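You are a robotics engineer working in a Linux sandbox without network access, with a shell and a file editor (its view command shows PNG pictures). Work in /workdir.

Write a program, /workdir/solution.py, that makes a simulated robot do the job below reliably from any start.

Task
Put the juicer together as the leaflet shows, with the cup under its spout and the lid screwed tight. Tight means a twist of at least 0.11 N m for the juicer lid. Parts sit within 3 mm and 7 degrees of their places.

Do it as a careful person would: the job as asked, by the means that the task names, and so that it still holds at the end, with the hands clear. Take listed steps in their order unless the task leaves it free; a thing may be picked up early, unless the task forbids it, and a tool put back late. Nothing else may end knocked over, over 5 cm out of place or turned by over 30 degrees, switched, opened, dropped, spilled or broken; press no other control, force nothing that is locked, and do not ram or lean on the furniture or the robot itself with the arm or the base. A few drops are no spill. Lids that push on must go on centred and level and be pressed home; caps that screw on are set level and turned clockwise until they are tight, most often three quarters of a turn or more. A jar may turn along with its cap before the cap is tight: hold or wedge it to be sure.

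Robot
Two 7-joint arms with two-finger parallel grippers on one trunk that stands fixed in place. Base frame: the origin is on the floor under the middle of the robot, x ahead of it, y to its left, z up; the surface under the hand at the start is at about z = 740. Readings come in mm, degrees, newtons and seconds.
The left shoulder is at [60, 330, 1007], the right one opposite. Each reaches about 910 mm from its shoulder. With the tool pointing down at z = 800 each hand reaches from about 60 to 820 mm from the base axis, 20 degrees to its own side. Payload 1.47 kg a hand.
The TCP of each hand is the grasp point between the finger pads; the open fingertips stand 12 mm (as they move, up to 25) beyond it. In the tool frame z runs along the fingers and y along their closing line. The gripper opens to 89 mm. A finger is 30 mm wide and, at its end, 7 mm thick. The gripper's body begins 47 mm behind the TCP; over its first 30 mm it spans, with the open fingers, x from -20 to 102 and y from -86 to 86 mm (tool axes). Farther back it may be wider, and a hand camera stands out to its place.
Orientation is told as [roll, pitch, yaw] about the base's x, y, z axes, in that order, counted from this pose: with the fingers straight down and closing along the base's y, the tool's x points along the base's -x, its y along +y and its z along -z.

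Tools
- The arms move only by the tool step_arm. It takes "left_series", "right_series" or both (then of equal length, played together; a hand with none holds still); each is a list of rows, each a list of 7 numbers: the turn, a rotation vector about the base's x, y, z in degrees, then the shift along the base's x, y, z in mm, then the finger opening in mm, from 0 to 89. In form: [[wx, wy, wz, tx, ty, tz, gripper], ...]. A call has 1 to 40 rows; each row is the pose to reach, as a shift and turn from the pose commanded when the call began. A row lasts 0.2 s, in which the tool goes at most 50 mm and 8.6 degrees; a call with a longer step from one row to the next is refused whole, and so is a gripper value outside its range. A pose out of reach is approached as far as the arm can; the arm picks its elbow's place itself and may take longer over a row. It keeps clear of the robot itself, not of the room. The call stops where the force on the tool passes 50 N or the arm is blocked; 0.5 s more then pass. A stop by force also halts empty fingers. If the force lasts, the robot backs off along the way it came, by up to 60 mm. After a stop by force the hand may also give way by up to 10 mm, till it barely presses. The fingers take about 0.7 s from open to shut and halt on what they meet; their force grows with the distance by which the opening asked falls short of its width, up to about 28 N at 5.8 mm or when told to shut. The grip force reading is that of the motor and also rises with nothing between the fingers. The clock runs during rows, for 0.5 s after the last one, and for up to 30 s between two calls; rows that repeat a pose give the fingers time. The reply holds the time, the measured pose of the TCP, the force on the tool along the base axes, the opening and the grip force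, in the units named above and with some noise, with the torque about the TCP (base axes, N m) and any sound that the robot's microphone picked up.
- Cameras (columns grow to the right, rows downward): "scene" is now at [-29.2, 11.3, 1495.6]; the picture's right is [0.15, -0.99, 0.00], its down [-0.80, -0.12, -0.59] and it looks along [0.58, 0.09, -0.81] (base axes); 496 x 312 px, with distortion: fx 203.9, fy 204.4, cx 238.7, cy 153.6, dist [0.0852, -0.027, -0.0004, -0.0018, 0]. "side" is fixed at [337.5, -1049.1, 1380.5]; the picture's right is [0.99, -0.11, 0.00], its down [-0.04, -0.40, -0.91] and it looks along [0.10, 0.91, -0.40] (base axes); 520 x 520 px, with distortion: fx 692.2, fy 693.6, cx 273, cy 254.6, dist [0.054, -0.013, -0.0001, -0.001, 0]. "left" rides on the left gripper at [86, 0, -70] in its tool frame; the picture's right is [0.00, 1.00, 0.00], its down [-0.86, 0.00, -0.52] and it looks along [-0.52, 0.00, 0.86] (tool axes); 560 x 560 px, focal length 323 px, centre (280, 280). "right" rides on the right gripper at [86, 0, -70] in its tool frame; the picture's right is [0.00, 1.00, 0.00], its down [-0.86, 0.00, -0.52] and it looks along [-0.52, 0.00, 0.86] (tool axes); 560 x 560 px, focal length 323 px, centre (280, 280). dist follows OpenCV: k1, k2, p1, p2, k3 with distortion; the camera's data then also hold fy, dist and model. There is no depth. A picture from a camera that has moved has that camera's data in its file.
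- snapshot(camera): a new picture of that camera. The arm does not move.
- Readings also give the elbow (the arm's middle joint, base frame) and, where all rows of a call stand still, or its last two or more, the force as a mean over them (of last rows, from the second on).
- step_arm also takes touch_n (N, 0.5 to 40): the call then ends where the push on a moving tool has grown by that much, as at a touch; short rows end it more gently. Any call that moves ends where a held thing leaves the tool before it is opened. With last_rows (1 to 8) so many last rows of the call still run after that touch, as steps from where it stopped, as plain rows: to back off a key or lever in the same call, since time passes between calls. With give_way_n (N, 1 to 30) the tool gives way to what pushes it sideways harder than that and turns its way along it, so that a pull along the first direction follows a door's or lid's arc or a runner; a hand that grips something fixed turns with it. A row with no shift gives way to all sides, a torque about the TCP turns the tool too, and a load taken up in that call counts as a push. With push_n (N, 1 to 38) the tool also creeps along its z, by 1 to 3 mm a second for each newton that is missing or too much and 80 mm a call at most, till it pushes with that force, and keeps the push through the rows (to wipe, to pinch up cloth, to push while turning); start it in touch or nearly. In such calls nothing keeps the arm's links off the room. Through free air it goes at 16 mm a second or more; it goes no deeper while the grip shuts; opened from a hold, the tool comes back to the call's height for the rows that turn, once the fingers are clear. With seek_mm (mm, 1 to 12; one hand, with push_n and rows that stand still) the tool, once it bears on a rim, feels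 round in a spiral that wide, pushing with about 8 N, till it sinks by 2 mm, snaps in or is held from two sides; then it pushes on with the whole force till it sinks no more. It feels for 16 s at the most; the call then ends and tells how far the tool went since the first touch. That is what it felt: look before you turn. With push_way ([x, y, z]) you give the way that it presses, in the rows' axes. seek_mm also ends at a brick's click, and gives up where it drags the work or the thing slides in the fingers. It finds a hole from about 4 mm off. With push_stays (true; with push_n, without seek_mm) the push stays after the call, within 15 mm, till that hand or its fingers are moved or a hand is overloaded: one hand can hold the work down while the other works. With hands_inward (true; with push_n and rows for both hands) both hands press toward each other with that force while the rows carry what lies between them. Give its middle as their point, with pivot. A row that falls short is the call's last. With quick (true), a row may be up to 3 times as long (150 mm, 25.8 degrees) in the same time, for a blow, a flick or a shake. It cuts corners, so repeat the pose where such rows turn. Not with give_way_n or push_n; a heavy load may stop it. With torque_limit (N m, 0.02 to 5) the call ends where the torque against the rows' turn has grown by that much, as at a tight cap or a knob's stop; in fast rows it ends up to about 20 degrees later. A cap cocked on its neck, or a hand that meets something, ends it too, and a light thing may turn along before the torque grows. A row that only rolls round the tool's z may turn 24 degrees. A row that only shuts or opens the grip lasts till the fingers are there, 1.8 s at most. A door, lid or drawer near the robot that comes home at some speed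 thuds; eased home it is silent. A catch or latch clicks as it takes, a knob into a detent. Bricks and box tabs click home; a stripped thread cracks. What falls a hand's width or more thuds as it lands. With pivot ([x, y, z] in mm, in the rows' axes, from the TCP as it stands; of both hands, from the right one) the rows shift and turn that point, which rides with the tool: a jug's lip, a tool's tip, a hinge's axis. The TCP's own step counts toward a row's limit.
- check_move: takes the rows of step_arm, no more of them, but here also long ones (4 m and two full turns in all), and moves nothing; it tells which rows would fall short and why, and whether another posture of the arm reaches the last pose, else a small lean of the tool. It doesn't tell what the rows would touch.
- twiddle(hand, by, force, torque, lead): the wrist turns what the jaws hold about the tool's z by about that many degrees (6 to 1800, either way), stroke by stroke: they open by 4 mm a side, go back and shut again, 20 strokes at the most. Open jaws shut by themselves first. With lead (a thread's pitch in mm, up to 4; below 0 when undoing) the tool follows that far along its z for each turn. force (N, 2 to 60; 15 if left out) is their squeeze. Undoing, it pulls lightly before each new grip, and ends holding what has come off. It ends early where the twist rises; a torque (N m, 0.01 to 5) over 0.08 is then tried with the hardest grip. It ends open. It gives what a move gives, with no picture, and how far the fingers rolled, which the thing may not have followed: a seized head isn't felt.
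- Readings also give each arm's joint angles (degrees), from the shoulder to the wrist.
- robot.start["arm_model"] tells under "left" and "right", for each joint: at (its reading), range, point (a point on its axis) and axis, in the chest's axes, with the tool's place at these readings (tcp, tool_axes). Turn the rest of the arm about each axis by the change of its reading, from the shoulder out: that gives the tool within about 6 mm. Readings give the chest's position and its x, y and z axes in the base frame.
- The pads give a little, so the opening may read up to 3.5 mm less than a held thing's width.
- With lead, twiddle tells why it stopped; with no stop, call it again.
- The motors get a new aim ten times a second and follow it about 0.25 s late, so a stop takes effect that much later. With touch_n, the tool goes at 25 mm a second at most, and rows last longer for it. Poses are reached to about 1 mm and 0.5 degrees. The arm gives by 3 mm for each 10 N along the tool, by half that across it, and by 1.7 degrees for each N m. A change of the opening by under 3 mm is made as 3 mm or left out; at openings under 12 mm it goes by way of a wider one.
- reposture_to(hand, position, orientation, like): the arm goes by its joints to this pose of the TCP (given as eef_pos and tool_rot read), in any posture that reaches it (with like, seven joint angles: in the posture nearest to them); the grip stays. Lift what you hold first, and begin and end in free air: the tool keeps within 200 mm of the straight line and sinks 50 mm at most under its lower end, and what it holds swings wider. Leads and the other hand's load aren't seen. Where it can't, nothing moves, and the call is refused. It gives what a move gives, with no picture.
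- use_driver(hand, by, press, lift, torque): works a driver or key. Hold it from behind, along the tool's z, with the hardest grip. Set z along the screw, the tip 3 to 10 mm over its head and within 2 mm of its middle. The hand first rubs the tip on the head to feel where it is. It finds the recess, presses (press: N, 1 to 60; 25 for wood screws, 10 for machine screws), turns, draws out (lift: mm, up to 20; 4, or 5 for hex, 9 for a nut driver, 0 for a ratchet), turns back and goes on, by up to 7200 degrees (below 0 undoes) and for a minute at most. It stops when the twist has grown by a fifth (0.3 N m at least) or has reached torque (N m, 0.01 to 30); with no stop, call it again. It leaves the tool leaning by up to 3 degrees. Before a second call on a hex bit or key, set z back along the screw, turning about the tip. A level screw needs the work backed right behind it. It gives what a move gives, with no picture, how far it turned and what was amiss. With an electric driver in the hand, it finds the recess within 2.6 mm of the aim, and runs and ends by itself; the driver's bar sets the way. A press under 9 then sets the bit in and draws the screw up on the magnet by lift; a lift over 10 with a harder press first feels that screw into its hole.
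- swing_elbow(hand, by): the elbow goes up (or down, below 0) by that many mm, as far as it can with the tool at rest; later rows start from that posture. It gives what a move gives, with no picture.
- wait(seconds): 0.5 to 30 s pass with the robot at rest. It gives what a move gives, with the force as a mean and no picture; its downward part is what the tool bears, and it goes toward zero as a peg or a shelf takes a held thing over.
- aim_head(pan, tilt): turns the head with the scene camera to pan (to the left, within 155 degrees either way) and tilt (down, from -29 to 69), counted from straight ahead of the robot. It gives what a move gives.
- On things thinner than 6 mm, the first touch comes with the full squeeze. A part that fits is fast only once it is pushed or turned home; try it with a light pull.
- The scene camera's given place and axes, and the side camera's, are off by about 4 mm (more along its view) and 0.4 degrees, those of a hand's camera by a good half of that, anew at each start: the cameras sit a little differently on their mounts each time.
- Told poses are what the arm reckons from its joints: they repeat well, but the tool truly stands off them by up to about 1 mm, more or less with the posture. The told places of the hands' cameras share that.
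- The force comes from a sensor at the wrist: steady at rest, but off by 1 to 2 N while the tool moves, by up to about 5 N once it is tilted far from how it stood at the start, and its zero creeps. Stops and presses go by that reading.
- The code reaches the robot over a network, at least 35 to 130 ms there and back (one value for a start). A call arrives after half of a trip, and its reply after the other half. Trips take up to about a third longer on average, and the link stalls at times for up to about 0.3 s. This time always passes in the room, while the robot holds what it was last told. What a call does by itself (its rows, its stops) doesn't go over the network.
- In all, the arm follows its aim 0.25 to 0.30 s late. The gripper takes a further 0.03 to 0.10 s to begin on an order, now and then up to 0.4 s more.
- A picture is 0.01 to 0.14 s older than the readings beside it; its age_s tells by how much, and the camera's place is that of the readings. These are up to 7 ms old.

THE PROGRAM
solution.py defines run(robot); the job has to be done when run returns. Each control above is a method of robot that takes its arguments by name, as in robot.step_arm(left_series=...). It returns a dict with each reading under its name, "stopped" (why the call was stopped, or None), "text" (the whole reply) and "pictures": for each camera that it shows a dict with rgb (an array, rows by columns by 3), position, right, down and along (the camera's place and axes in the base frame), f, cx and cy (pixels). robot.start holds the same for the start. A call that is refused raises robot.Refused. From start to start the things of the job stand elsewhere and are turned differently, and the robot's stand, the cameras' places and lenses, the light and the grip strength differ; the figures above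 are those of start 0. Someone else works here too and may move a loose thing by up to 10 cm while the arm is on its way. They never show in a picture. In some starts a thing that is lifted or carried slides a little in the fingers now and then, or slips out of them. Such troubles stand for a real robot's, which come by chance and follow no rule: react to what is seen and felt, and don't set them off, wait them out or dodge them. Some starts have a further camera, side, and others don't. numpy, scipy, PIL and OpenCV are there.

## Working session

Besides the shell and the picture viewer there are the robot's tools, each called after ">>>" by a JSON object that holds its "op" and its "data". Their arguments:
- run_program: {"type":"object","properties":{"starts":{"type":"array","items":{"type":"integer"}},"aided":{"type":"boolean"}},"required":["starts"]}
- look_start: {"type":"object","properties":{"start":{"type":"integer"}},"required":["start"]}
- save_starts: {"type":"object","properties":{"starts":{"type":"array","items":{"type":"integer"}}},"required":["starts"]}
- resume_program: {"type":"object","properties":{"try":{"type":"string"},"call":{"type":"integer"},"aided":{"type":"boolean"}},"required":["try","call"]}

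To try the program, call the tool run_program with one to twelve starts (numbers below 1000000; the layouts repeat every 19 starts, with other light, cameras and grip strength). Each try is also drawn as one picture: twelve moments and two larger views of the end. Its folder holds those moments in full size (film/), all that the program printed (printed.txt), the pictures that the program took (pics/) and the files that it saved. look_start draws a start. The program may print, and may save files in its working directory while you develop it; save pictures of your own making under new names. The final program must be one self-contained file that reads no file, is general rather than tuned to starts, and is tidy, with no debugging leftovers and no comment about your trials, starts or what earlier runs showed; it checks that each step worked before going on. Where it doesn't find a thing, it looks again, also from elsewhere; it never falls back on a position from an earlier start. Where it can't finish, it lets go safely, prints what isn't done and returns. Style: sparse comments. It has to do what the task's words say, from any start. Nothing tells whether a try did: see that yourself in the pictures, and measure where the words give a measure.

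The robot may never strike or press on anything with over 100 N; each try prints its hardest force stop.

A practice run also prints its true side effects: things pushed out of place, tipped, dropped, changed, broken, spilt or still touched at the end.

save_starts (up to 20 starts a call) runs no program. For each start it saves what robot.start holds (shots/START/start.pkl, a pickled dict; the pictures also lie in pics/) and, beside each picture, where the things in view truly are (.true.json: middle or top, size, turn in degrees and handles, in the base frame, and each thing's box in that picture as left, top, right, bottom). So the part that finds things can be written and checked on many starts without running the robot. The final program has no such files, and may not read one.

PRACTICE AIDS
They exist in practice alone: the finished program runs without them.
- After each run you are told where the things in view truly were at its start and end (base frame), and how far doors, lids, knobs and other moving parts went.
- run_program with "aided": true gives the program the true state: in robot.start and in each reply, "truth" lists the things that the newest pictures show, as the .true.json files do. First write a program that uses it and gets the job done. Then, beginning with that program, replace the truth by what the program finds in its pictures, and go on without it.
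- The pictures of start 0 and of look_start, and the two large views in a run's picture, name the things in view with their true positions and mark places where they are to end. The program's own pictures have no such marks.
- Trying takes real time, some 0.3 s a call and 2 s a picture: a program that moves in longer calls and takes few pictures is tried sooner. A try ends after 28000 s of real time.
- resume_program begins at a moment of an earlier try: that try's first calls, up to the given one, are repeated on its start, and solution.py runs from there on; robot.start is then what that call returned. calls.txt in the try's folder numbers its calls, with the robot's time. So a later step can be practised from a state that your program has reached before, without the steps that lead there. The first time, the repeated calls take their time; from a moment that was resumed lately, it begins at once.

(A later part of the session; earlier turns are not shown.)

```bash
cd /workdir && cat src/50_plan.py src/60_job.py dev/hooks.py dev/lib.py
```

```text
# ---------------------------------------------------------------- planning

YAWS = np.arange(0, 360, 10)
HOVER = 60.0
NEVER = 1e6


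def columns(part, pose):
    """Upright columns that enclose a thing, as x, y, radius and top."""
    bodies = [(0, radius, z) for radius, z in part.body.profile]
    if part is MOTOR:
        bodies += [(0, 14, 152), (0, 85, 12), (90, 66, 14)]
    if part is BOWL:
        bodies += [(85, 22, 18)]
    return [[*apply(pose, (x, 0, 0))[:2], radius, pose[2, 3] + z] for x, radius, z in bodies]


def clearance(points, obstacles):
    beside = np.linalg.norm(points[:, None, :2] - obstacles[:, :2], axis=2) - obstacles[:, 2]
    return np.maximum(beside, points[:, 2:] - obstacles[:, 3]).min(initial=NEVER)


def around(pose, obstacles):
    """The obstacles that don't stand on the pose's own axis."""
    return obstacles[np.linalg.norm(obstacles[:, :2] - pose[:2, 3], axis=1) > 12]


def drop_to(pose, obstacles):
    """The way down to the pose, from just over what stands on its axis."""
    under = np.linalg.norm(obstacles[:, :2] - pose[:2, 3], axis=1) <= 12
    return max(25.0, obstacles[under, 3].max(initial=0) + 8 - pose[2, 3])


def grips(part):
    """The ways to hold a part, as tool poses in its frame."""
    grip = part.grip
    for tilt in grip.tilts:
        axes = turn((0, tilt, 0)) @ TOOL_DOWN
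        for offset in sorted({grip.offset, -grip.offset}):
            tips = np.array([0, offset, grip.tips + 15 * abs(np.sin(np.radians(tilt)))])
            yield abs(tilt), frame(tips - fingertip(grip.width) * axes[:, 2], axes)


def stand_off(part, tool):
    """The tool drawn aside far enough for its camera to see past the held part."""
    return shifted(tool, -(40.0 if part.body.radius > 40 else 0.0) * heading(bearing(tool[:3, 0])))


def strain(side, part, tool, over, obstacles):
    """What speaks against working at the tool pose, coming down from the pose over it."""
    room = headroom(side, over)
    turn_used = max(abs(roll(side, tool)), abs(roll(side, over)))
    if room < 0 or turn_used > 155:
        return NEVER
    gap = clearance(apply(tool, hand_points(max(part.grip.ready, part.grip.hold))), obstacles)
    if gap < 4:
        return NEVER
    camera_to_leaflet = max(0.0, tool[0, 0])
    return 0.4 * max(0, 25 - gap) + 0.03 * max(0, 80 - room) + 0.1 * max(0, turn_used - 125) + 3 * camera_to_leaflet


def placings(side, part, held, goal, obstacles):
    """The cost of setting the held part down, for each turn about the goal's axis."""
    drop, others = drop_to(goal, obstacles), around(goal, obstacles)
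    tools = [turned(goal, yaw) @ held for yaw in YAWS]
    return np.array([strain(side, part, tool, shifted(stand_off(part, tool), drop * UP), others) for tool in tools])


def cruise_height(part, held, obstacles):
    """The TCP's height at which the part, or the empty hand, passes well over everything."""
    return obstacles[:, 3].max() + 30 + (held[2, 3] if part else 30)


def way_is_clear(side, part, held, start, end, obstacles):
    way = crossing(side, start, end, cruise_height(part, held, obstacles), roll(side, start))
    points = np.vstack([hand_points(part.grip.width), apply(np.linalg.inv(held), part.body.cloud)])
    return all(clearance(apply(pose, points), obstacles) > 6 for pose in way)


def plan_transfer(part, source, goal, obstacles):
    """The cheapest way to take the part to the goal with one hand: cost, hand and tool pose at the source."""
    options, others = [], around(source, obstacles)
    for side in HANDS:
        for tilt, held in grips(part):
            tools = [turned(source, yaw) @ held for yaw in YAWS]
            takes = np.array([strain(side, part, tool, shifted(tool, HOVER * UP), others) for tool in tools])
            if takes.min() >= NEVER:
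                continue
            puts = placings(side, part, held, goal, obstacles)
            if part.key:
                spout_from_camera = np.abs(wrap(YAWS + bearing(apply(held, CAMERA_MOUNT[:3, 3]))))
                costs = np.where(np.eye(len(YAWS)), takes + puts + 0.3 * np.maximum(spout_from_camera - 50, 0), NEVER)
            else:
                costs = takes[:, None] + puts
            turns = wrap(YAWS + bearing(goal[:3, 0]) - YAWS[:, None] - bearing(source[:3, 0]))
            costs = costs + 0.25 * tilt + 0.005 * np.abs(turns)
            for i, j in enumerate(costs.argmin(1)):
                options.append((costs[i, j], side, held, tools[i], turned(goal, YAWS[j]) @ held))
    for cost, side, held, take, put in sorted(options, key=lambda option: option[0])[:60]:
        if cost < NEVER and way_is_clear(side, part, held, take, stand_off(part, put), obstacles):
            return cost, side, take
    return None


def free_spots(part, table, obstacles):
    """Places on the known table top with room for the part, those within best reach of both arms first."""
    hull = cv2.convexHull(np.float32(table))
    room = (104 if part.key else part.body.radius) + 20
    spots = [spot for spot in grid(np.arange(200, 900, 20), np.arange(-600, 600, 20), [TABLE])
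             if cv2.pointPolygonTest(hull, (spot[0], spot[1]), True) > 10 and clearance(spot[None] - 999 * UP, obstacles) > room]
    return sorted(spots, key=lambda spot: max(550, *(np.linalg.norm((spot - at)[:2]) for at in SHOULDERS.values()))
                  - min(clearance(spot[None] - 999 * UP, obstacles), room + 40))
# ---------------------------------------------------------------- the job

LOOKOUT_HEIGHT = 1130.0
LOOKOUTS = (("left", 480, 400, -90), ("left", 480, 120, -90), ("right", 480, -360, 90), ("right", 480, -80, 100),
            ("right", 480, -100, -90), ("right", 520, -330, -45), ("right", 450, -200, 180),
            ("left", 480, 200, 90), ("left", 520, 330, 45), ("left", 450, 200, 180))
PARKING = {"left": (320, 480, 1120), "right": (320, -480, 1120)}
WORK_CENTRE, WORK_REACH = np.array([520, 30, TABLE]), (380, 640)
SURE, PLAUSIBLE = 0.45, 0.3
THREAD_DEPTH, THREAD_LEAD, TIGHT = 4.0, 3.0, 0.2


def pointing_down(position, yaw):
    return upright(position, yaw) @ frame(axes=TOOL_DOWN)


class Job:
    def __init__(self, robot):
        self.start = robot.start
        readings = {"stopped": None, **robot.start}
        self.arms = {side: Arm(robot, side, readings) for side in HANDS}
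        self.where = {}
        self.placed = []
        self.table = []

    # ---- what is known

    def seat(self, part):
        return self.where[MOTOR] @ frame(part.seat)

    def obstacles(self, without=None):
        poses = {**self.where, **{part: self.seat(part) for part in self.placed}}
        return np.array([column for part, pose in poses.items() if part is not without
                         for column in columns(part, pose)])

    def stack(self):
        """The shape of the motor with what has been put on it."""
        parts = [(part.shape, np.array(part.seat, float)) for part in (MOTOR, *self.placed)]
        return Group([member for member in parts if member[0] is not CUP.body],
                     screens=[member for member in parts if member[0] is CUP.body])

    def cruise(self, arm):
        return cruise_height(arm.load, np.linalg.inv(arm.in_hand), self.obstacles(arm.load))

    # ---- getting about

    def park(self, arm):
        if not arm.parked:
            side = arm.side
            spots = [pointing_down(PARKING[side], yaw) for yaw in YAWS]
            wanted = np.clip(arm.read("joint angles")[6], -110, 110)
            spot = min(spots, key=lambda pose: abs(roll(side, pose) - wanted))
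            arm.cross(spot, spot[2, 3])
            arm.parked = True

    def arm(self, side):
        """The arm of that side, with the other one out of its way."""
        for other in self.arms.values():
            if other.side != side:
                self.park(other)
        return self.arms[side]

    # ---- looking

    def calibrate(self):
        for side in HANDS:
            fit = camera_mount(self.start["pictures"][side])
            for _, x, y, yaw in [lookout for lookout in LOOKOUTS if lookout[0] == side][:3]:
                if fit.support > 0.75:
                    break
                arm = self.arm(side)
                arm.cross(pointing_down((x, y, LOOKOUT_HEIGHT), yaw), LOOKOUT_HEIGHT)
                fit = max(fit, camera_mount(arm.picture()), key=lambda candidate: candidate.support)
            self.arms[side].mount = fit.pose

    def lookouts(self, first=()):
        for side, x, y, yaw in (*first, *LOOKOUTS):
            arm = self.arm(side)
            arm.cross(pointing_down((x, y, LOOKOUT_HEIGHT), yaw), LOOKOUT_HEIGHT)
            yield arm.look()

    def survey(self, wanted, views, least=1):
        best = {part: (0.0, None) for part in wanted}
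        for number, view in enumerate(views, 1):
            for part in wanted:
                best[part] = max(best[part], find(view, part, WORK_CENTRE, WORK_REACH), key=lambda found: found[0])
            if number >= least and all(merit >= SURE for merit, _ in best.values()):
                break
        for part, (merit, pose) in best.items():
            if merit >= PLAUSIBLE:
                self.where[part] = pose
                self.table.append(pose[:2, 3])

    def locate(self, view, part):
        """The loose part's pose in a close view, also if it has been moved."""
        expected = self.where[part]
        pose = view.best_of(part.shape, [expected], grid(span(7, 1), span(7, 1), [0]))
        fit = view.refine(part.shape, pose, [3, 3, 1, 0, 0, 3 if part.key else 0])
        if fit.support >= 0.4 and fit.count >= 50:
            return fit.pose
        merit, pose = find(view, part, at_height(expected, TABLE)[:3, 3], (130, 130))
        return pose if merit >= PLAUSIBLE else None

    def locate_stack(self, view):
        stack = self.stack()
        top = (0, 0, self.obstacles()[:, 3].max() - TABLE)
        pose = view.best_of(stack, [self.where[MOTOR]], grid(span(5, 1), span(5, 1), [0]))
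        fit = view.refine(stack, pose, [2, 2, 1, 0.15, 0.15, 1], pivot=top)
        if fit.support < 0.35:
            raise Trouble("the motor is not where it was")
        self.where[MOTOR] = upright(apply(fit.pose, top) - top, bearing(fit.pose[:3, 0]))

    def check_hold(self, arm, view):
        """Measures how the load lies in the fingers, and takes it out of the view."""
        part = arm.load
        if not part.grip.inside and abs(arm.read("finger_gap") - part.grip.width) > 4:
            raise Trouble(f"the {part.name} is not in the fingers")
        expected = arm.pose @ arm.in_hand
        pose = view.best_of(part.shape, [expected], grid(span(2, 1), span(2, 1), np.arange(-12, 7)))
        fit = view.refine(part.shape, pose, [1.5, 1.5, 4, 2, 2, 2 if part.key else 0], prior=expected,
                          pivot=apply(np.linalg.inv(arm.in_hand), (0, 0, fingertip(part.grip.width) - 8)))
        if fit.support < 0.3:
            raise Trouble(f"the {part.name} does not show in the fingers")
        arm.in_hand = np.linalg.inv(arm.pose) @ fit.pose
        view.hide(apply(fit.pose, 1.02 * part.body.cloud))

    # ---- handling

    def pick(self, part, side, tool):
        """Takes the part up, unless it turns out to stand elsewhere."""
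        arm = self.arm(side)
        held = np.linalg.inv(self.where[part]) @ tool
        arm.opening = OPEN
        arm.cross(tool, max(self.cruise(arm), tool[2, 3] + HOVER))
        arm.move(shifted(tool, HOVER * UP))
        pose = self.locate(arm.look(), part)
        if pose is None:
            del self.where[part]
            return False
        moved = apart(pose, self.where[part]) > 10 or np.linalg.norm(turn_between(pose, self.where[part])) > 10
        self.where[part] = pose
        if moved:
            return False
        tool = pose @ held
        arm.opening = part.grip.ready
        arm.move(shifted(tool, 35 * UP), step=8)
        if not arm.feel(tool):
            raise Trouble(f"the fingers met something over the {part.name}")
        arm.set_fingers(part.grip.hold)
        arm.load, arm.in_hand = part, np.linalg.inv(arm.pose) @ pose
        arm.rise(40, step=10)
        self.check_hold(arm, arm.look())
        return True

    def tool_for(self, arm, goal):
        """The tool's pose that puts the load at the goal, a round one turned as it hangs."""
        if not arm.load.key:
            goal = upright(goal[:3, 3], bearing((arm.aim @ arm.in_hand)[:3, 0]))
        return goal @ np.linalg.inv(arm.in_hand)

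    def carry(self, arm, goal):
        part, held = arm.load, np.linalg.inv(arm.in_hand)
        costs = placings(arm.side, part, held, goal, self.obstacles(part))
        tools = [turned(goal, yaw) @ held for yaw in YAWS]
        costs += [0.005 * abs(roll(arm.side, tool) - arm.read("joint angles")[6]) for tool in tools]
        choice = 0 if part.key else costs.argmin()
        if costs[choice] >= NEVER:
            raise Trouble(f"the {part.name} can't be put down as it is held")
        arm.cross(stand_off(part, tools[choice]), self.cruise(arm))

    def let_go(self, arm):
        part, pose = arm.load, arm.pose @ arm.in_hand
        arm.set_fingers(part.grip.ready)
        arm.load, self.where[part] = None, pose
        arm.rise(35, step=7)
        arm.opening = OPEN
        arm.rise(35)

    def insert(self, arm):
        part = arm.load
        proud = THREAD_DEPTH if part is LID else 0.0
        for _ in range(6):
            view = arm.look()
            self.check_hold(arm, view)
            self.locate_stack(view)
            goal = shifted(self.seat(part), proud * UP)
            tool, drop = self.tool_for(arm, goal), drop_to(goal, self.obstacles(part))
            stand = shifted(stand_off(part, tool), drop * UP)
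            if arm.aim[2, 3] > stand[2, 3] + 35 or apart(arm.aim, stand) > 10:
                arm.move(at_height(stand, max(arm.aim[2, 3], stand[2, 3])), step=10)
                arm.feel(shifted(stand, min(10, headroom(arm.side, stand)) * UP), newtons=6)
                continue
            arm.move(at_height(tool, max(arm.aim[2, 3], stand[2, 3])), step=10)
            arm.feel(shifted(tool, (0 if part.grip.inside else -2) * UP))
            if arm.pose[2, 3] > tool[2, 3] + 2.5 and not part.grip.inside:
                arm.press(8, seek_mm=4)
            if arm.pose[2, 3] < tool[2, 3] + 2.5:
                return
            arm.rise(stand[2, 3] + 5 - arm.aim[2, 3], step=8)
            arm.move(at_height(stand, arm.aim[2, 3]), step=10)
        raise Trouble(f"the {part.name} does not go in")

    def tighten(self, arm):
        arm.press(6)
        for _ in range(3):
            reply = arm.call("twiddle", hand=arm.side, by=360, force=30, torque=TIGHT, lead=THREAD_LEAD)
            arm.aim = arm.pose
            if "torque asked for" in reply["text"]:
                return
        raise Trouble("the lid does not get tight")

    def check_seat(self, arm, part):
        view, seat = arm.look(), self.seat(part)
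        shape, top = Above(part.shape, part.sunk), (0, 0, part.body.height)
        pose = view.best_of(shape, [self.where[part]], grid(span(3, 1), span(3, 1), span(6, 1)))
        fit = view.refine(shape, pose, [2, 2, 3, 2, 2, 2 if part.key else 0], prior=self.where[part], pivot=top)
        self.where[part] = fit.pose
        if fit.support < 0.3:
            del self.where[part]
            raise Trouble(f"the {part.name} does not show in its place")
        miss = np.linalg.norm(apply(fit.pose, (0, 0, top[2] / 2)) - apply(seat, (0, 0, top[2] / 2)))
        if miss > 3.5 or lean(fit.pose) > 5:
            raise Trouble(f"the {part.name} sits {miss:.1f} mm and {lean(fit.pose):.0f} degrees off")

    def set_down(self, arm, spot):
        part = arm.load
        self.carry(arm, spot)
        self.check_hold(arm, arm.look())
        tool = self.tool_for(arm, spot)
        arm.move(at_height(tool, arm.aim[2, 3]))
        arm.feel(shifted(tool, (0 if part.grip.inside else -2) * UP))
        self.let_go(arm)

    def hand_over(self, part):
        """Moves the part to a place on the table from which it can be taken to its seat."""
        obstacles, seat = self.obstacles(part), self.seat(part)
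        for place in free_spots(part, self.table, obstacles)[:30]:
            spot = upright(place, bearing(seat[:3, 0]))
            plan = plan_transfer(part, spot, seat, obstacles) and plan_transfer(part, self.where[part], spot, obstacles)
            if plan:
                if self.pick(part, *plan[1:]):
                    self.set_down(self.arms[plan[1]], spot)
                return
        raise Trouble(f"no hand can bring the {part.name}")

    def attempt(self, part):
        """One go at a step; tells whether the part is now in its place."""
        if part not in self.where:
            self.survey([part], self.lookouts())
        if part not in self.where:
            raise Trouble(f"the {part.name} is not to be seen")
        plan = plan_transfer(part, self.where[part], self.seat(part), self.obstacles(part))
        if plan is None:
            self.hand_over(part)
            return False
        if not self.pick(part, *plan[1:]):
            return False
        arm = self.arms[plan[1]]
        self.carry(arm, self.seat(part))
        self.insert(arm)
        if part is LID:
            self.tighten(arm)
        self.let_go(arm)
        self.check_seat(arm, part)
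        return True

    def assemble(self):
        self.calibrate()
        at_start = [arm.view(self.start["pictures"][side]) for side, arm in self.arms.items()]
        self.survey(THINGS, chain(at_start, self.lookouts()), least=5)
        if MOTOR not in self.where:
            raise Trouble("the motor is not to be seen")
        for part in STEPS:
            if not any(self.attempt(part) for _ in range(6)):
                raise Trouble(f"the {part.name} could not be put in")
            self.placed.append(part)


def run(robot):
    job = Job(robot)
    try:
        job.assemble()
        for arm in job.arms.values():
            job.park(arm)
    except Trouble as trouble:
        print(f"Stopped: {trouble}.")
    missing = [part.name for part in STEPS if part not in job.placed]
    print(f"Not in place: {', '.join(missing)}." if missing else "The juicer is assembled and its lid is tight.")


# ======== development hooks ========
import pickle, time as _time, traceback
_N = dict(motor='juicer motor', cup='juice cup', bowl='juicer bowl', cage='wiper cage', sieve='juicer sieve', auger='juicer auger', lid='juicer lid', pusher='food pusher')
_G = dict(truth={}, n=0, tag='', fit=None, job=None, calls=0)
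def _true(name):
    t = _G['truth'].get(_N[name])
    if t is None: return None
    c = np.array(t['centre'], float) - {'motor': 41, 'bowl': 24}.get(name, 0) * heading(t['yaw'])
    return c, t
def _err(part, pose):
    r = _true(part.name)
    if r is None or pose is None: return ''
    c, t = r; h = t['size'][2] if t['tilt'] == 0 else part.body.height
    e = apply(pose, (0, 0, h / 2)) - c
    return f"err {e.round(1)} lean {lean(pose):.1f}/{t['tilt']}" + (f" dyaw {wrap(bearing(pose[:3,0])-t['yaw']):.1f}" if part.key else '')
def _say(*a): print(f"[{_G['calls']} {_G['job'].arms['left'].readings['time_s']:.0f}s]", *a, file=open('log.txt', 'a'))
_call = Arm.call
def call(self, control, **kw):
    rep = _call(self, control, **kw); _G['calls'] += 1
    for t in rep.get('truth') or []:
        if t['name'] not in _N.values(): continue
        old = _G['truth'].get(t['name']); held = [a.load and _N[a.load.name] for a in _G['job'].arms.values()]
        if old and t['name'] not in held and (np.linalg.norm(np.subtract(old['centre'], t['centre'])) > 3.5 or abs(old['tilt'] - t['tilt']) > 4):
            _say('  ** TRUTH MOVED', t['name'], old['centre'], old['yaw'], '->', t['centre'], t['yaw'], 'tilt', t['tilt'], 'during', control, _G['tag'], self.side, self.pose[:3, 3])
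        _G['truth'][t['name']] = t
    extra = [l[:260] for l in rep.get('text', '').split('\n') if not l.startswith(('left', 'right', 'chest', 'head', 'time'))]
    if control == 'snapshot':
        _G['n'] += 1; p = rep['pictures'][self.side]; j = _G['job']
        pickle.dump(dict(pic=p, cam=self.side, truth=dict(_G['truth']), rep={k: v for k, v in self.readings.items() if k not in ('pictures', 'arm_model')}, mount=self.mount, aim=self.aim, load=self.load and self.load.name, in_hand=self.in_hand,
                         where={k.name: v for k, v in j.where.items()}, placed=[k.name for k in j.placed]), open(f"snap_{_G['n']:03d}_{_G['tag']}.pkl", 'wb'))
    elif extra or control in ('reposture_to',) or 'push_n' in kw:
        _say('   ', control, self.side[0], self.pose[:3, 3], 'F', self.read('force'), 'j', np.round(self.read('joint angles')), extra)
    return rep
Arm.call = call
_refine = View.refine
def refine(self, *a, **k):
    f = _refine(self, *a, **k); _G['fit'] = f; return f
View.refine = refine
def _sup(): return f"#{_G['n']} sup {_G['fit'].support:.2f}/{_G['fit'].count}"
def _wrap(cls, name, before=None, after=None):
    inner = getattr(cls, name)
    def outer(self, *a, **k):
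        if before: before(self, *a)
        try: r = inner(self, *a, **k)
        except Trouble as t:
            if not getattr(t, 'told', 0): _say('  !! TROUBLE in', name, t, _sup()); t.told = 1
            raise
        if after: after(self, r, *a)
        return r
    setattr(cls, name, outer)
def _tag(t): _G['tag'] = t
_wrap(Job, 'survey', lambda s, *a: _tag('survey'), lambda s, r, w, *a: [_say('survey', p.name, p in s.where and s.where[p][:2, 3].round(), _err(p, s.where.get(p))) for p in w])
_wrap(Job, 'pick', lambda s, p, side, tool: (_tag('pick_' + p.name), _say('PICK', p.name, side, f"yaw {wrap(bearing(tool[:3,0])+180):.0f} tilt {180-lean(tool):.0f} roll {roll(side,tool):.0f} room {headroom(side,tool):.0f}")))
_wrap(Job, 'locate', None, lambda s, r, v, p: _say('  locate', _sup(), _err(p, r)))
_wrap(Job, 'locate_stack', None, lambda s, r, v: _say('  stack', _sup(), _err(MOTOR, s.where[MOTOR])))
_wrap(Job, 'check_hold', None, lambda s, r, a, v: _say('  hold', _sup(), 'in hand', apply(a.in_hand, (0, 0, 0)).round(1), 'gap', a.read('finger_gap'), _err(a.load, a.pose @ a.in_hand), 'aim', (a.pose - a.aim)[:3, 3].round(1), 'j3', a.read('joint angles')[2]))
_wrap(Job, 'insert', lambda s, a: _tag('insert_' + a.load.name), lambda s, r, a: _say('  inserted', (a.pose @ a.in_hand - s.seat(a.load))[:3, 3].round(1), 'F', a.read('force')))
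_wrap(Job, 'check_seat', lambda s, a, p: _tag('check_' + p.name), lambda s, r, a, p: _say('  seated', _sup(), (s.where[p] - s.seat(p))[:3, 3].round(1), _err(p, s.where[p]), 'TRUE', _true(p.name) and (_true(p.name)[0] - apply(upright(_true('motor')[0] * [1, 1, 0], _true('motor')[1]['yaw']), p.seat))[:2].round(1), _true(p.name) and _true(p.name)[1]['foot_top_z']))
_wrap(Job, 'set_down', lambda s, a, spot: (_tag('down_' + a.load.name), _say('SET DOWN', spot[:2, 3])))
_wrap(Job, 'attempt')
_init = Job.__init__
def init(self, robot):
    _init(self, robot); _G.update(job=self, truth={t['name']: t for t in robot.start.get('truth') or []}, n=0, calls=0)
Job.__init__ = init
_run = run
def run(robot):
    t = _time.time(); np.set_printoptions(suppress=True, linewidth=200)
    _run(robot); print('real', round(_time.time() - t), 'cpu', round(_time.process_time()))
import sys,glob,pickle,os,json
sys.path.insert(0,'/workdir/dev')
for _f in sorted(glob.glob('/workdir/src/*.py')): exec(compile(open(_f).read(),_f,'exec'))
import meas
from base import rpy
def calib(p):
    f=camera_mount(p); return f.pose,f.support
PART={p.name:p for p in THINGS}
def start(s): return pickle.load(open(f'/workdir/shots/{s}/start.pkl','rb'))
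def tool(rep,h): return frame(rep[h+'_eef_pos'],rpy(*rep[h+'_tool_rot']))
def told(p): return frame(p['position'],np.stack([p['right'],p['down'],p['along']],1))
NAMES=dict(motor='juicer motor',cup='juice cup',bowl='juicer bowl',cage='wiper cage',sieve='juicer sieve',auger='juicer auger',lid='juicer lid',pusher='food pusher')
def true_pose(t):
    k=[a for a,b in NAMES.items() if b==t['name']][0]
    c=np.array(t['centre'],float)-{'motor':41,'bowl':24}.get(k,0)*heading(t['yaw']); c[2]=t['foot_top_z'][0]
    return upright(c,t['yaw'])
def draw(v,shape,pose,w=None,size=560,g=.65,col=(0,255,255),extra=()):
    P,n=v.outline(shape,pose); uv=v.project(P); c=(uv.min(0)+uv.max(0))/2; h=w or (uv.max(0)-uv.min(0)).max()*.6; k=size/2/h
    M=np.array([[k,0,size/2-k*c[0]],[0,k,size/2-k*c[1]]])
    im=meas.gam(cv2.warpAffine(v.rgb.astype(np.uint8),M,(size,size),flags=cv2.INTER_CUBIC),g).copy()
    for sh,po,cl in [(shape,pose,col),*extra]:
        uv=v.project(v.outline(sh,po)[0]); fr=sample(v.free,uv)>.99
        for a,f in zip(uv@M[:,:2].T+M[:,2],fr): cv2.circle(im,(int(a[0]*16),int(a[1]*16)),18,cl if f else (255,0,255),-1,cv2.LINE_AA,4)
    return im[::-1,::-1]
_M=pickle.load(open('/workdir/dev/mounts.pkl','rb'))
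def mount(s,h):
    if (s,h) not in _M: _M[s,h]=calib(start(s)['pictures'][h])[0]
    return _M[s,h]
def view(run,n,mode=0):
    d=meas.load(run,n); h=d['cam']; s=int(run.split('start')[1]); T=tool(d['rep'],h)
    v=View(d['pic'],T@mount(s,h)); v.tool=T; v.hand=h; v.gap=d['rep'][h+'_finger_gap']; v.told=told(d['pic'])
    v.truth={k:true_pose(t) for k,b in NAMES.items() for t in (d['truth'].values() if 'truth' in d else things(s)) if t['name']==b}
    return v
def things(s):
    o={}
    for f in glob.glob(f'/workdir/shots/{s}/pics/*.true.json'):
        for t in json.load(open(f))['things']: o[t['name']]=t
    return list(o.values())
```

```bash
cd /workdir && for s in 0 1 2; do echo "=== $s"; cut -c1-260 runs/012_start$s/log.txt; done
```

```text
=== 0
[3 10s]     reposture_to r [ 319.8 -480.2 1120.4] F [0.1, 0.1, 0.0] j [ -30.  -33.   -0.  122.   -0.   92. -110.] []
[7 21s]     reposture_to l [ 479.5  399.9 1129.6] F [0.1, 0.3, 0.3] j [ -9.  -9.  -0. 100.  -0.  89.  81.] []
[11 27s]     reposture_to l [ 479.8  120.1 1129.8] F [-0.1, 0.2, -0.1] j [  6.  -0.  20.  91.   0.  90. 117.] []
[18 42s]     reposture_to r [ 479.7 -360.1 1130.1] F [-0.1, -0.2, 0.2] j [ -5. -10.   1. 101.   0.  89.  86.] []
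[20 43s] survey motor [543. 157.] err [0.1 1.2 0.4] lean 0.0/0 dyaw 0.4
[20 43s] survey cup [ 530. -262.] err [ 0.3 -3.5 -0.1] lean 0.0/0
[20 43s] survey bowl [580. 399.] err [ 0.2  1.6 -1.5] lean 0.0/0 dyaw -0.2
[20 43s] survey cage [387. 101.] err [-1.6  0.1 -0.3] lean 0.0/0
[20 43s] survey sieve [ 642. -127.] err [ 2.2 -1.7 -0.9] lean 0.0/0
[20 43s] survey auger [363. 249.] err [-0.3  0.5  0.4] lean 0.0/0
[20 43s] survey lid [ 373. -219.] err [ 0.5 -1.1  0.6] lean 0.0/0
[20 43s] survey pusher [384. -31.] err [ 0.3  2.5 -0.2] lean 0.0/0
[20 43s] PICK cup left yaw 110 tilt 15 roll -21 room 129
[24 58s]     reposture_to l [ 528.8 -257.4  956.2] F [0.5, 0.5, 0.0] j [ 49.  55.   4.  41.   2.  70. -20.] []
[27 61s]   locate #4 sup 0.90/144 err [-0.2 -0.8  1.6] lean 0.0/0
[33 69s]   hold #5 sup 0.78/110 in hand [-17.    0.5  86.1] gap 56.8 err [ 0.7 -0.2  1.1] lean 0.6/0 aim [ 0.1  0.3 -0.6] j3 4.4
[37 77s]   hold #6 sup 0.85/111 in hand [-16.9   0.3  86. ] gap 56.8 err [ 0.4 -0.   1.8] lean 0.1/0 aim [-0.2 -0.6  0.8] j3 12.7
[37 77s]   stack #6 sup 0.78/256 err [-0.4  0.   1.7] lean 0.0/0 dyaw -0.1
[42 87s]   hold #7 sup 0.80/111 in hand [-16.8   0.1  86.1] gap 56.8 err [ 0.  -0.5  1.1] lean 0.2/0 aim [-0.3  0.   0. ] j3 12.9
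[42 87s]   stack #7 sup 0.63/126 err [0.7 0.7 1.2] lean 0.0/0 dyaw 0.1
[44 90s]   inserted [-0.2 -0.4 -0.1] F [-0.1, 0.8, 3.9]
[49 95s]   seated #8 sup 0.95/144 [-0.8 -0.7  0.2] err [-0.1 -0.7  2. ] lean 0.6/0 TRUE [0.4 1.1] [752.0, 837.0]
[49 95s] PICK bowl left yaw 92 tilt 0 roll -95 room 327
[54 102s]   locate #9 sup 0.61/346 err [-0.3 -0.1  0.2] lean 0.0/0 dyaw -0.4
[60 110s]   hold #10 sup 0.52/257 in hand [ 0.8 53.1 90.9] gap 4.8 err [ 0.7 -0.1  1.1] lean 0.2/0 dyaw 0.3 aim [-0.2  0.1 -0.3] j3 -2.2
[64 116s]   hold #11 sup 0.47/261 in hand [-0.3 52.1 93.7] gap 4.8 err [-0.2 -0.1  3.7] lean 0.6/2 dyaw -0.7 aim [-0.   0.1  0.1] j3 5.5
[64 116s]   stack #11 sup 0.56/249 err [1.  0.6 1.8] lean 0.0/0 dyaw -0.5
[66 122s]     step_arm l [524.2 206.  956.8] F [0.4, 0.6, -1.2] j [ 11.   3.   4. 115.   1.  62.  37.] ["stopped in row 13 (left hand): the force on the tool changed by as much as was asked; the commanded pose now lies on the row's line, as far along as the to
[66 122s]   inserted [-0.8 -0.1  2.3] F [0.4, 0.6, -1.2]
[71 127s]   seated #12 sup 0.65/356 [-1.4 -0.7 -1.5] err [-0.4 -0.5  0.2] lean 0.6/0 dyaw 1.0 TRUE [0.3 0.8] [860.0, 944.0]
[71 127s] PICK cage left yaw 40 tilt 0 roll -105 room 508
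[76 136s]   locate #13 sup 0.71/341 err [-0.1 -0.4 -0.2] lean 0.0/0
[79 141s]   ** TRUTH MOVED wiper cage [389.0, 101.0, 768.0] -178.0 -> [388.0, 100.0, 773.0] -178.0 tilt 2 during step_arm pick_cage left [389.4 100.  804.3]
[82 144s]   hold #14 sup 0.56/264 in hand [ 1.9 -0.2 58.6] gap 80.0 err [ 0.4 -0.6  0.9] lean 2.4/2 aim [ 0.2 -0.5 -0.4] j3 7.1
[86 149s]   hold #15 sup 0.56/264 in hand [ 1.7 -0.1 58.8] gap 80.0 err [-0.2  0.1  0.5] lean 0.2/0 aim [-1.2  0.1 -0.6] j3 -2.1
[86 149s]   stack #15 sup 0.71/133 err [-0.   1.   0.8] lean 0.0/0 dyaw -0.0
[89 157s]   inserted [0.9 0.2 0.9] F [0.2, -0.1, 0.0]
[94 162s]   seated #16 sup 0.78/215 [-0.1 -0.5  0. ] err [-0.4 -0.8  0.9] lean 0.8/0 TRUE [0.6 1.6] [865.0, 921.0]
[94 162s] PICK sieve right yaw -90 tilt 0 roll -71 room 284
[101 178s]   locate #17 sup 0.88/167 err [ 0.2 -0.7  0.8] lean 0.0/0
[107 186s]   !! TROUBLE in check_hold the sieve does not show in the fingers #18 sup 0.18/122
=== 1
[3 9s]     reposture_to r [ 320.  -479.9 1119.5] F [-0.1, -0.3, -0.1] j [ -30.  -33.   -0.  122.    0.   91. -110.] []
[7 20s]     reposture_to l [ 480.1  399.6 1129.6] F [0.1, -0.1, 0.0] j [-10.  -9.   1. 100.   0.  89.  80.] []
[11 26s]     reposture_to l [ 479.8  119.8 1129.8] F [0.0, -0.1, 0.0] j [  5.  -0.  21.  91.   0.  90. 116.] []
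[18 41s]     reposture_to r [ 479.8 -360.  1130. ] F [-0.1, -0.3, 0.2] j [ -5. -10.   1. 101.   0.  89.  86.] []
[20 42s] survey motor [525. 148.] err [-0.1  0.6 -0.6] lean 0.0/0 dyaw -0.4
[20 42s] survey cup [ 790. -248.] err [ 4.2 -0.9  0.3] lean 0.0/0
[20 42s] survey bowl [608. 420.] err [0.2 2.  0.7] lean 0.0/0 dyaw -0.1
[20 42s] survey cage [461. 365.] err [0.3 0.4 0.2] lean 0.0/0
[20 42s] survey sieve [ 640. -142.] err [ 0.9 -0.3 -1.6] lean 0.0/0
[20 42s] survey auger [391. 149.] err [ 0.6  1.3 -0.3] lean 0.0/0
[20 42s] survey lid [ 380. -107.] err [ 1.3 -1.  -0.1] lean 0.0/0
[20 42s] survey pusher [ 495. -261.] err [-0.2 -1.3 -0.3] lean 0.0/0
[20 42s] PICK cup right yaw -40 tilt 15 roll -128 room 135
[25 55s]   locate #4 sup 0.82/147 err [-0.1  0.5  1.5] lean 0.0/0
[26 56s]   ** TRUTH MOVED juice cup [786.0, -247.0, 782.0] 17.0 -> [844.0, -278.0, 782.0] 17.0 tilt 0 during step_arm pick_cup right [ 781.3 -242.7  864.3]
[31 64s]   !! TROUBLE in check_hold the cup is not in the fingers #5 sup 0.82/147
=== 2
[3 10s]     reposture_to r [ 320.2 -480.  1119.6] F [-0.2, 0.0, -0.3] j [ -30.  -33.   -0.  122.   -0.   91. -110.] []
[16 39s]     reposture_to r [ 480.4 -359.9 1129.8] F [0.3, 0.0, -0.2] j [ -4. -10.   0. 101.   0.  89.  86.] []
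[18 40s] survey motor [362. 112.] err [-0.3 -0.1 -1.3] lean 0.0/0 dyaw 0.2
[18 40s] survey cup [ 631. -158.] err [ 0.7 -2.   0.7] lean 0.0/0
[18 40s] survey bowl [458. 293.] err [-0.3  0.6 -1.2] lean 0.0/0 dyaw 0.5
[18 40s] survey cage [308. 322.] err [-1.   0.1  0.2] lean 0.0/0
[18 40s] survey sieve [ 454. -124.] err [ 0.6 -1.2 -1.2] lean 0.0/0
[18 40s] survey auger [339. 440.] err [-0.7 -0.1 -0.1] lean 0.0/0
[18 40s] survey lid [ 307. -130.] err [-0.7  0.4  0.1] lean 0.0/0
[18 40s] survey pusher [ 387. -250.] err [ 0.5 -1.1 -0.6] lean 0.0/0
[18 40s] PICK cup right yaw -70 tilt 15 roll -99 room 299
[23 52s]   locate #4 sup 0.84/144 err [-0.2  0.1  1.5] lean 0.0/0
[29 60s]   hold #5 sup 0.82/111 in hand [-17.2  -0.7  86.7] gap 56.6 err [-0.3 -0.2  0.9] lean 0.4/0 aim [-0.  -0.2 -0.1] j3 13.2
[33 66s]   hold #6 sup 0.77/110 in hand [-17.2  -0.8  86.8] gap 56.6 err [-0.1 -0.2  0.2] lean 0.2/0 aim [-0.   0.1  0.1] j3 27.3
[33 66s]   stack #6 sup 0.77/249 err [-0.2 -0.   1. ] lean 0.0/0 dyaw -0.5
[38 74s]   hold #7 sup 0.84/110 in hand [-17.2  -0.8  86.8] gap 56.2 err [0.2 0.2 0.1] lean 0.4/1 aim [-0.  -0.  -0.1] j3 24.0
[38 74s]   stack #7 sup 0.81/128 err [ 0.3 -0.3  0.8] lean 0.0/0 dyaw -0.6
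[40 78s]   inserted [-0.1  0.7 -0.3] F [-0.5, -0.9, 2.7]
[45 83s]   seated #8 sup 0.89/144 [0.3 0.9 0.1] err [-0.1 -0.6  1.4] lean 0.3/0 TRUE [-0.2  0.3] [752.0, 837.0]
[45 83s] PICK bowl left yaw 93 tilt 0 roll -82 room 447
[50 98s]     reposture_to l [ 512.8  296.  1130.1] F [0.1, -0.1, -0.2] j [  6.  -4.  -2.  94.  -0.  89. -82.] []
[51 101s]   ** TRUTH MOVED juicer bowl [482.0, 289.0, 782.0] -7.0 -> [486.0, 282.0, 782.0] -7.0 tilt 0 during step_arm pick_bowl left [512.2 295.8 889.9]
[52 102s]   ** TRUTH MOVED juicer bowl [486.0, 282.0, 782.0] -7.0 -> [529.0, 207.0, 782.0] -10.0 tilt 0 during wait pick_bowl left [512.1 295.7 889.9]
[53 102s]   locate #9 sup 0.12/295 err [-0.1  0.2  0.4] lean 0.0/0 dyaw -0.4
[53 102s] PICK bowl left yaw 90 tilt 0 roll -77 room 395
[58 107s]   locate #10 sup 0.71/346 err [0.  0.2 0.3] lean 0.0/0 dyaw -0.9
[64 115s]   hold #11 sup 0.69/247 in hand [ 0.1 53.2 90.8] gap 4.9 err [0.6 0.6 0.4] lean 0.2/0 dyaw -1.7 aim [ 0.2  0.2 -0.1] j3 3.6
[68 120s]   hold #12 sup 0.69/246 in hand [ 0.  53.1 91.1] gap 4.9 err [0.1 0.9 0.5] lean 0.3/0 dyaw -1.4 aim [-0.   0.2  0. ] j3 12.0
[68 120s]   stack #12 sup 0.74/254 err [ 0.1 -0.6  1.7] lean 0.0/0 dyaw 0.3
[70 124s]   inserted [-0.1  0.  -1.6] F [0.0, 0.1, 0.0]
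[75 130s]   seated #13 sup 0.70/348 [-0.1  0.9 -1.8] err [ 0.   1.  -0.1] lean 0.6/0 dyaw -2.2 TRUE [-0.2 -1.2] [860.0, 944.0]
[75 130s] PICK cage left yaw 60 tilt 0 roll -118 room 571
[79 136s]   locate #14 sup 0.84/341 err [-0.1 -0.2  0. ] lean 0.0/0
[82 141s]   ** TRUTH MOVED wiper cage [309.0, 322.0, 768.0] 63.0 -> [309.0, 322.0, 773.0] 63.0 tilt 0 during step_arm pick_cage left [308.9 322.  805.3]
[85 144s]   hold #15 sup 0.69/265 in hand [-0.2 -0.  59.8] gap 80.2 err [-0.3  0.4  0.6] lean 0.2/0 aim [-0.2  0.6  0.3] j3 -8.2
[89 149s]   hold #16 sup 0.66/265 in hand [-0.2 -0.1 59.9] gap 80.2 err [-0.  -0.1  0.7] lean 0.1/0 aim [-0.4 -0.3  0. ] j3 5.0
[89 149s]   stack #16 sup 0.80/184 err [-0.2 -0.7  0.3] lean 0.0/0 dyaw 0.5
[92 157s]   inserted [-0.3  0.2  0.3] F [0.1, -0.2, -0.4]
[97 162s]   seated #17 sup 0.92/215 [-0.7  0.   0.3] err [-0.1 -0.1  0.6] lean 0.5/0 TRUE [-0.6 -0.5] [865.0, 921.0]
[97 162s] PICK sieve right yaw -50 tilt 0 roll -102 room 466
[103 173s]   locate #18 sup 0.89/167 err [-0.1 -0.1  0.8] lean 0.0/0
[109 181s]   hold #19 sup 0.86/128 in hand [-0.4  0.6 81.5] gap 72.6 err [-0.5 -0.1  0.8] lean 0.1/0 aim [ 0.1  0.4 -0.6] j3 19.1
[113 187s]   hold #20 sup 0.90/129 in hand [-0.3  0.7 81.5] gap 72.6 err [-0.  -0.3  1.1] lean 0.2/0 aim [ 0.2 -0.7 -0.2] j3 31.3
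[113 187s]   stack #20 sup 0.76/143 err [-0.5 -1.3  0.3] lean 0.0/0 dyaw 0.8
[116 194s]     step_arm r [362.2 112.1 951.5] F [-0.7, -0.2, 1.2] j [ 27.  16.  32. 102.  -9.  65. -91.] ["stopped in row 2 (right hand): the force on the tool changed by as much as was asked; the commanded pose now lies on the row's line, as far along as the 
[120 200s]   !! TROUBLE in check_hold the sieve does not show in the fingers #21 sup 0.21/130
```

```bash
cd /workdir && for s in 3 4 5; do echo "=== $s"; grep -v survey runs/012_start$s/log.txt | cut -c1-260; done; ls runs/012_start0 runs/012_start0/*/ | head -80
```

```text
=== 3
[2 9s]     reposture_to r [ 319.8 -480.2 1120.1] F [0.1, 0.3, -0.2] j [ -30.  -33.   -0.  122.   -0.   92. -110.] []
[15 38s]     reposture_to r [ 480.1 -360.  1129.9] F [0.1, 0.1, 0.1] j [ -5. -10.   1. 101.   0.  89.  86.] []
[17 39s] PICK cup right yaw -60 tilt 0 roll -118 room 380
[22 51s]   locate #4 sup 0.65/147 err [0.3 0.  1.6] lean 0.0/0
[28 58s]   hold #5 sup 0.84/105 in hand [ 0.1  0.  84.5] gap 56.3 err [-0.1  0.   1.5] lean 0.2/0 aim [-0.5  0.1 -0.1] j3 6.8
[32 64s]   hold #6 sup 0.84/105 in hand [ 0.4 -0.1 84.4] gap 56.3 err [0.3 0.2 1.1] lean 0.2/0 aim [-0.1 -0.4 -0.3] j3 19.4
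[32 64s]   stack #6 sup 0.84/194 err [0.6 0.5 0.3] lean 0.0/0 dyaw -0.0
[37 73s]   hold #7 sup 0.88/105 in hand [ 0.5  0.1 84.2] gap 56.3 err [0.5 0.1 0.9] lean 0.2/0 aim [ 0.1  0.1 -0.1] j3 16.8
[37 73s]   stack #7 sup 0.66/103 err [0.8 0.7 0.9] lean 0.0/0 dyaw -0.5
[39 77s]     step_arm r [604.   58.3 837.7] F [0.2, 0.0, 0.5] j [  25.   48.   16.   69.  -14.   64. -109.] ["stopped in row 8 (right hand): the force on the tool changed by as much as was asked; the commanded pose now lies on the row's line, as far along as t
[39 77s]   inserted [-0.1  0.5  0.6] F [0.2, 0.0, 0.5]
[44 82s]   seated #8 sup 0.87/147 [-0.2  0.4  0.7] err [-0.2  0.2  2.1] lean 0.4/0 TRUE [ 1.  -0.4] [752.0, 837.0]
[44 82s] PICK bowl left yaw 47 tilt 0 roll -127 room 395
[49 98s]     reposture_to l [ 571.9  278.1 1129.3] F [-0.1, 0.1, -0.4] j [  11.    9.   -6.   79.    1.   92. -128.] []
[52 101s]   locate #9 sup 0.68/344 err [ 0.2 -0.8  0.5] lean 0.0/0 dyaw -1.1
[58 109s]   hold #10 sup 0.58/243 in hand [-0.2 53.3 91.1] gap 4.8 err [-0.  -0.6  0.4] lean 0.2/0 dyaw -1.2 aim [-0.2 -0.3 -0.1] j3 1.4
[62 114s]   hold #11 sup 0.59/244 in hand [-0.3 53.1 91.2] gap 4.8 err [ 0.  -0.   0.7] lean 0.3/0 dyaw -1.6 aim [-0.2 -0.1  0.1] j3 7.7
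[62 114s]   stack #11 sup 0.71/243 err [ 0.8 -0.4  1.7] lean 0.0/0 dyaw -0.4
[64 119s]   inserted [ 0.7  0.5 -1.2] F [-0.1, 0.4, 0.4]
[69 124s]   seated #12 sup 0.65/347 [-0.   1.  -1.4] err [-0.1 -0.1  0.4] lean 0.8/0 dyaw -2.0 TRUE [1.  0.2] [860.0, 944.0]
[69 124s] PICK cage left yaw 30 tilt 0 roll -114 room 542
[73 130s]   locate #13 sup 0.76/341 err [-0.5 -0.3  0.3] lean 0.0/0
[76 135s]   ** TRUTH MOVED wiper cage [326.0, 134.0, 768.0] -143.0 -> [326.0, 134.0, 773.0] -142.0 tilt 0 during step_arm pick_cage left [325.5 133.6 805.1]
[79 138s]   hold #14 sup 0.64/268 in hand [ 0.3 -0.1 59.8] gap 80.1 err [-0.8 -0.6  0.5] lean 0.4/0 aim [-0.2 -0.2 -0. ] j3 7.2
[83 143s]   hold #15 sup 0.62/267 in hand [ 0.2 -0.1 59.8] gap 80.1 err [-0.3 -0.7  0.2] lean 0.1/0 aim [-0.1  0.1 -0.5] j3 2.3
[83 143s]   stack #15 sup 0.74/122 err [ 0.9 -0.2  0.7] lean 0.0/0 dyaw -0.4
[86 150s]   inserted [ 0.5 -0.2 -0.1] F [0.3, 0.0, 0.1]
[91 156s]   seated #16 sup 0.86/215 [-0.4 -0.2 -0.1] err [-0.2 -0.7  0.7] lean 0.5/0 TRUE [1.  0.4] [865.0, 921.0]
[91 156s] PICK sieve right yaw -90 tilt 0 roll -74 room 273
[97 168s]   locate #17 sup 0.92/167 err [-0.3 -0.1  1. ] lean 0.0/0
[103 175s]   !! TROUBLE in check_hold the sieve does not show in the fingers #18 sup 0.20/123
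=== 4
[3 10s]     reposture_to r [ 320.3 -480.1 1120.1] F [0.0, 0.2, 0.2] j [ -30.  -33.   -0.  122.   -0.   91. -110.] []
[16 40s]     reposture_to r [ 480.2 -359.9 1129.8] F [0.0, 0.1, -0.3] j [ -4. -10.   0. 101.   0.  89.  86.] []
[18 41s] PICK cup right yaw -70 tilt 0 roll -116 room 386
[23 53s]   locate #4 sup 0.71/146 err [ 0.3 -1.2  1.6] lean 0.0/0
[29 61s]   hold #5 sup 0.79/106 in hand [ 0.4 -0.2 84.1] gap 56.9 err [ 0.2 -0.4  1.7] lean 0.2/0 aim [ 0.2  0.3 -0.4] j3 1.3
[33 68s]   hold #6 sup 0.82/106 in hand [ 0.7 -0.3 84. ] gap 56.9 err [ 0.2 -0.   1.2] lean 0.1/0 aim [-0.1 -0.4 -0. ] j3 15.6
[33 68s]   stack #6 sup 0.78/147 err [ 0.5 -0.6  0.6] lean 0.0/0 dyaw 0.2
[37 73s]   hold #7 sup 0.86/106 in hand [ 0.8 -0.3 83.8] gap 56.9 err [ 0.4 -0.3  2.1] lean 0.0/0 aim [ 0.4 -0.1 -0.2] j3 15.7
[37 73s]   stack #7 sup 0.67/109 err [ 0.5 -0.5  1. ] lean 0.0/0 dyaw 0.1
[39 77s]   inserted [0.3 0.6 0.4] F [-1.0, -0.4, 3.2]
[44 82s]   seated #8 sup 0.84/146 [0.5 0.6 0.5] err [0.8 0.2 2. ] lean 0.2/0 TRUE [ 0.3 -0. ] [752.0, 837.0]
[44 82s] PICK bowl left yaw 65 tilt 0 roll -101 room 322
[52 101s]   locate #9 sup 0.42/344 err [ 0.1 -0.2  0.4] lean 0.0/0 dyaw 0.2
[58 109s]   hold #10 sup 0.42/245 in hand [ 0.4 53.1 91.1] gap 4.8 err [0.2 0.4 0.5] lean 0.2/0 dyaw 0.6 aim [-0.1 -0.4  0. ] j3 -15.1
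[62 117s]   hold #11 sup 0.59/245 in hand [ 0.1 53.  91.5] gap 4.8 err [-0.1 -0.1  0.5] lean 0.2/0 dyaw 1.1 aim [ 0.4  0.  -0.3] j3 -26.9
[62 117s]   stack #11 sup 0.59/234 err [0.3 0.4 1.1] lean 0.0/0 dyaw 0.1
[64 122s]   inserted [ 0.1 -0.9 -0.5] F [0.3, 0.0, 1.5]
[69 128s]   seated #12 sup 0.67/348 [-0.6 -1.2 -1.3] err [-0.9 -0.3 -0.2] lean 0.7/0 dyaw 1.3 TRUE [ 0.9 -0.1] [860.0, 944.0]
[69 128s] PICK cage right yaw -40 tilt 0 roll -99 room 459
[72 135s]     reposture_to l [ 319.8  479.8 1120.3] F [0.4, 0.1, -0.4] j [-30. -33.  -0. 122.  -0.  91.  40.] []
[74 142s]     reposture_to r [ 416.3  -21.8 1119.6] F [0.2, 0.2, -0.1] j [ 16.  -0.  25.  92.   0.  88. -99.] []
[77 145s]   locate #13 sup 0.77/341 err [ 0.3 -0.3  0.6] lean 0.0/0
[80 151s]   ** TRUTH MOVED wiper cage [416.0, -22.0, 768.0] -104.0 -> [416.0, -22.0, 773.0] -104.0 tilt 0 during step_arm pick_cage right [416.  -22.1 805.5]
[83 154s]   hold #14 sup 0.67/267 in hand [ 0.2  0.1 59.9] gap 80.0 err [0.2 0.6 0.4] lean 0.3/0 aim [ 0.   0.9 -0.4] j3 24.4
[87 159s]   hold #15 sup 0.62/267 in hand [-0.1 -0.1 60. ] gap 80.0 err [ 0.3 -0.6  0.5] lean 0.1/0 aim [-0.1 -0.5 -0.5] j3 18.9
[87 159s]   stack #15 sup 0.72/164 err [ 0.9 -0.4  0.6] lean 0.0/0 dyaw -0.2
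[90 166s]   inserted [-0.3 -0.3  0.1] F [0.5, 0.0, 0.0]
[95 172s]   seated #16 sup 0.87/215 [-0.2 -0.1  0.1] err [-0.1 -0.1  0.8] lean 0.1/0 TRUE [ 0.8 -0.4] [865.0, 921.0]
[95 172s] PICK sieve right yaw -90 tilt 0 roll -79 room 261
[100 178s]   locate #17 sup 0.91/167 err [ 0.2 -0.9  1.3] lean 0.0/0
[106 186s]   !! TROUBLE in check_hold the sieve does not show in the fingers #18 sup 0.20/124
=== 5
[32 69s]     reposture_to l [ 480.1  200.4 1130.1] F [-0.2, 0.2, 0.0] j [ 25.  -6.  -7.  97.  -1.  89. -72.] []
[40 82s] PICK cup right yaw 90 tilt 0 roll 94 room 271
[45 94s]   locate #11 sup 0.88/147 err [-0.3 -0.   1.4] lean 0.0/0
[51 102s]   hold #12 sup 0.91/107 in hand [-0.5 -0.2 84.5] gap 56.8 err [-0.1 -0.2  1.4] lean 0.4/0 aim [ 0.2 -0.3 -0.1] j3 11.7
[51 102s] SET DOWN [580. -60.]
[55 108s]   hold #13 sup 0.80/107 in hand [-0.5 -0.2 84.5] gap 56.8 err [ 0.3 -0.4  0.6] lean 0.3/0 aim [-0.4 -0.5  0.2] j3 18.6
[58 117s]     step_arm r [579.5 -60.2 825.7] F [0.1, -0.2, 0.3] j [ 13.  33.  17.  98. -12.  52. 129.] ["stopped in row 17 (right hand): the force on the tool changed by as much as was asked; the commanded pose now lies on the row's line, as far along as the t
[61 122s] PICK cup left yaw 96 tilt 15 roll -53 room 309
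[67 137s]   locate #14 sup 0.91/144 err [-0.8 -0.4  1.4] lean 0.2/0
[73 145s]   hold #15 sup 0.82/110 in hand [-17.3   0.5  86.4] gap 56.8 err [-0.4 -0.7  1.4] lean 0.3/0 aim [ 0.4 -0.5  0.1] j3 5.8
[77 150s]   hold #16 sup 0.82/108 in hand [-17.3   0.2  86.6] gap 56.4 err [-0.1 -0.9  1.3] lean 0.7/1 aim [ 0.3 -0.7  0.4] j3 13.0
[77 150s]   stack #16 sup 0.79/268 err [-0.1 -1.5  1.4] lean 0.0/0 dyaw 0.8
[82 159s]   hold #17 sup 0.83/108 in hand [-17.4   0.   86.8] gap 56.4 err [-0.4 -1.   0.9] lean 0.3/0 aim [ 0.4 -0.7  0.2] j3 10.6
[82 159s]   stack #17 sup 0.66/137 err [ 0.8 -1.4  0.8] lean 0.0/0 dyaw 0.9
[84 162s]   inserted [ 0.4 -1.  -0. ] F [-0.8, 0.9, 2.5]
[89 167s]   seated #18 sup 0.92/144 [ 0.1 -0.7 -0. ] err [-0.8 -0.6  1.3] lean 0.2/0 TRUE [1.4 0.1] [752.0, 837.0]
[89 167s] PICK bowl left yaw -100 tilt 0 roll 77 room 161
[93 177s]     reposture_to l [732.  364.  953.6] F [0.5, 0.3, -0.1] j [-3. 46. -0. 52.  0. 82. 77.] []
[96 180s]   locate #19 sup 0.66/346 err [ 0.1 -1.3 -0.3] lean 0.0/0 dyaw 1.4
[100 187s]     step_arm l [731.2 363.6 870.5] F [0.5, 0.1, -0.1] j [-2. 47. -2. 65.  1. 68. 78.] ['stopped in row 5 (left hand): the held thing left the tool; the commanded pose is now the measured one']
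[100 187s]   !! TROUBLE in pick the left arm did not get through: stopped in row 5 (left hand): the held thing left the tool; the commanded pose is now the measured one #19 sup 0.66/346
runs/012_start0:
calls.txt
film
film.png
log.txt
pics
printed.txt
snap_001_survey.pkl
snap_002_survey.pkl
snap_003_survey.pkl
snap_004_pick_cup.pkl
snap_005_pick_cup.pkl
snap_006_insert_cup.pkl
snap_007_insert_cup.pkl
snap_008_check_cup.pkl
snap_009_pick_bowl.pkl
snap_010_pick_bowl.pkl
snap_011_insert_bowl.pkl
snap_012_check_bowl.pkl
snap_013_pick_cage.pkl
snap_014_pick_cage.pkl
snap_015_insert_cage.pkl
snap_016_check_cage.pkl
snap_017_pick_sieve.pkl
snap_018_pick_sieve.pkl
solution.py

runs/012_start0/film/:
00_0s.png
01_15s.png
02_33s.png
03_47s.png
04_62s.png
05_76s.png
06_95s.png
07_107s.png
08_122s.png
09_140s.png
10_168s.png
11_186s.png

runs/012_start0/pics/:
000_left.json
000_left.png
000_right.json
000_right.png
000_scene.json
000_scene.png
000_side.json
000_side.png
012_left.json
012_left.png
017_left.json
017_left.png
026_right.json
026_right.png
035_left.json
035_left.png
043_left.json
043_left.png
048_left.json
048_left.png
054_left.json
054_left.png
063_left.json
063_left.png
069_left.json
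069_left.png
076_left.json
076_left.png
081_left.json
081_left.png
089_left.json
089_left.png
095_left.json
095_left.png
102_left.json
102_left.png
107_left.json
107_left.png
```

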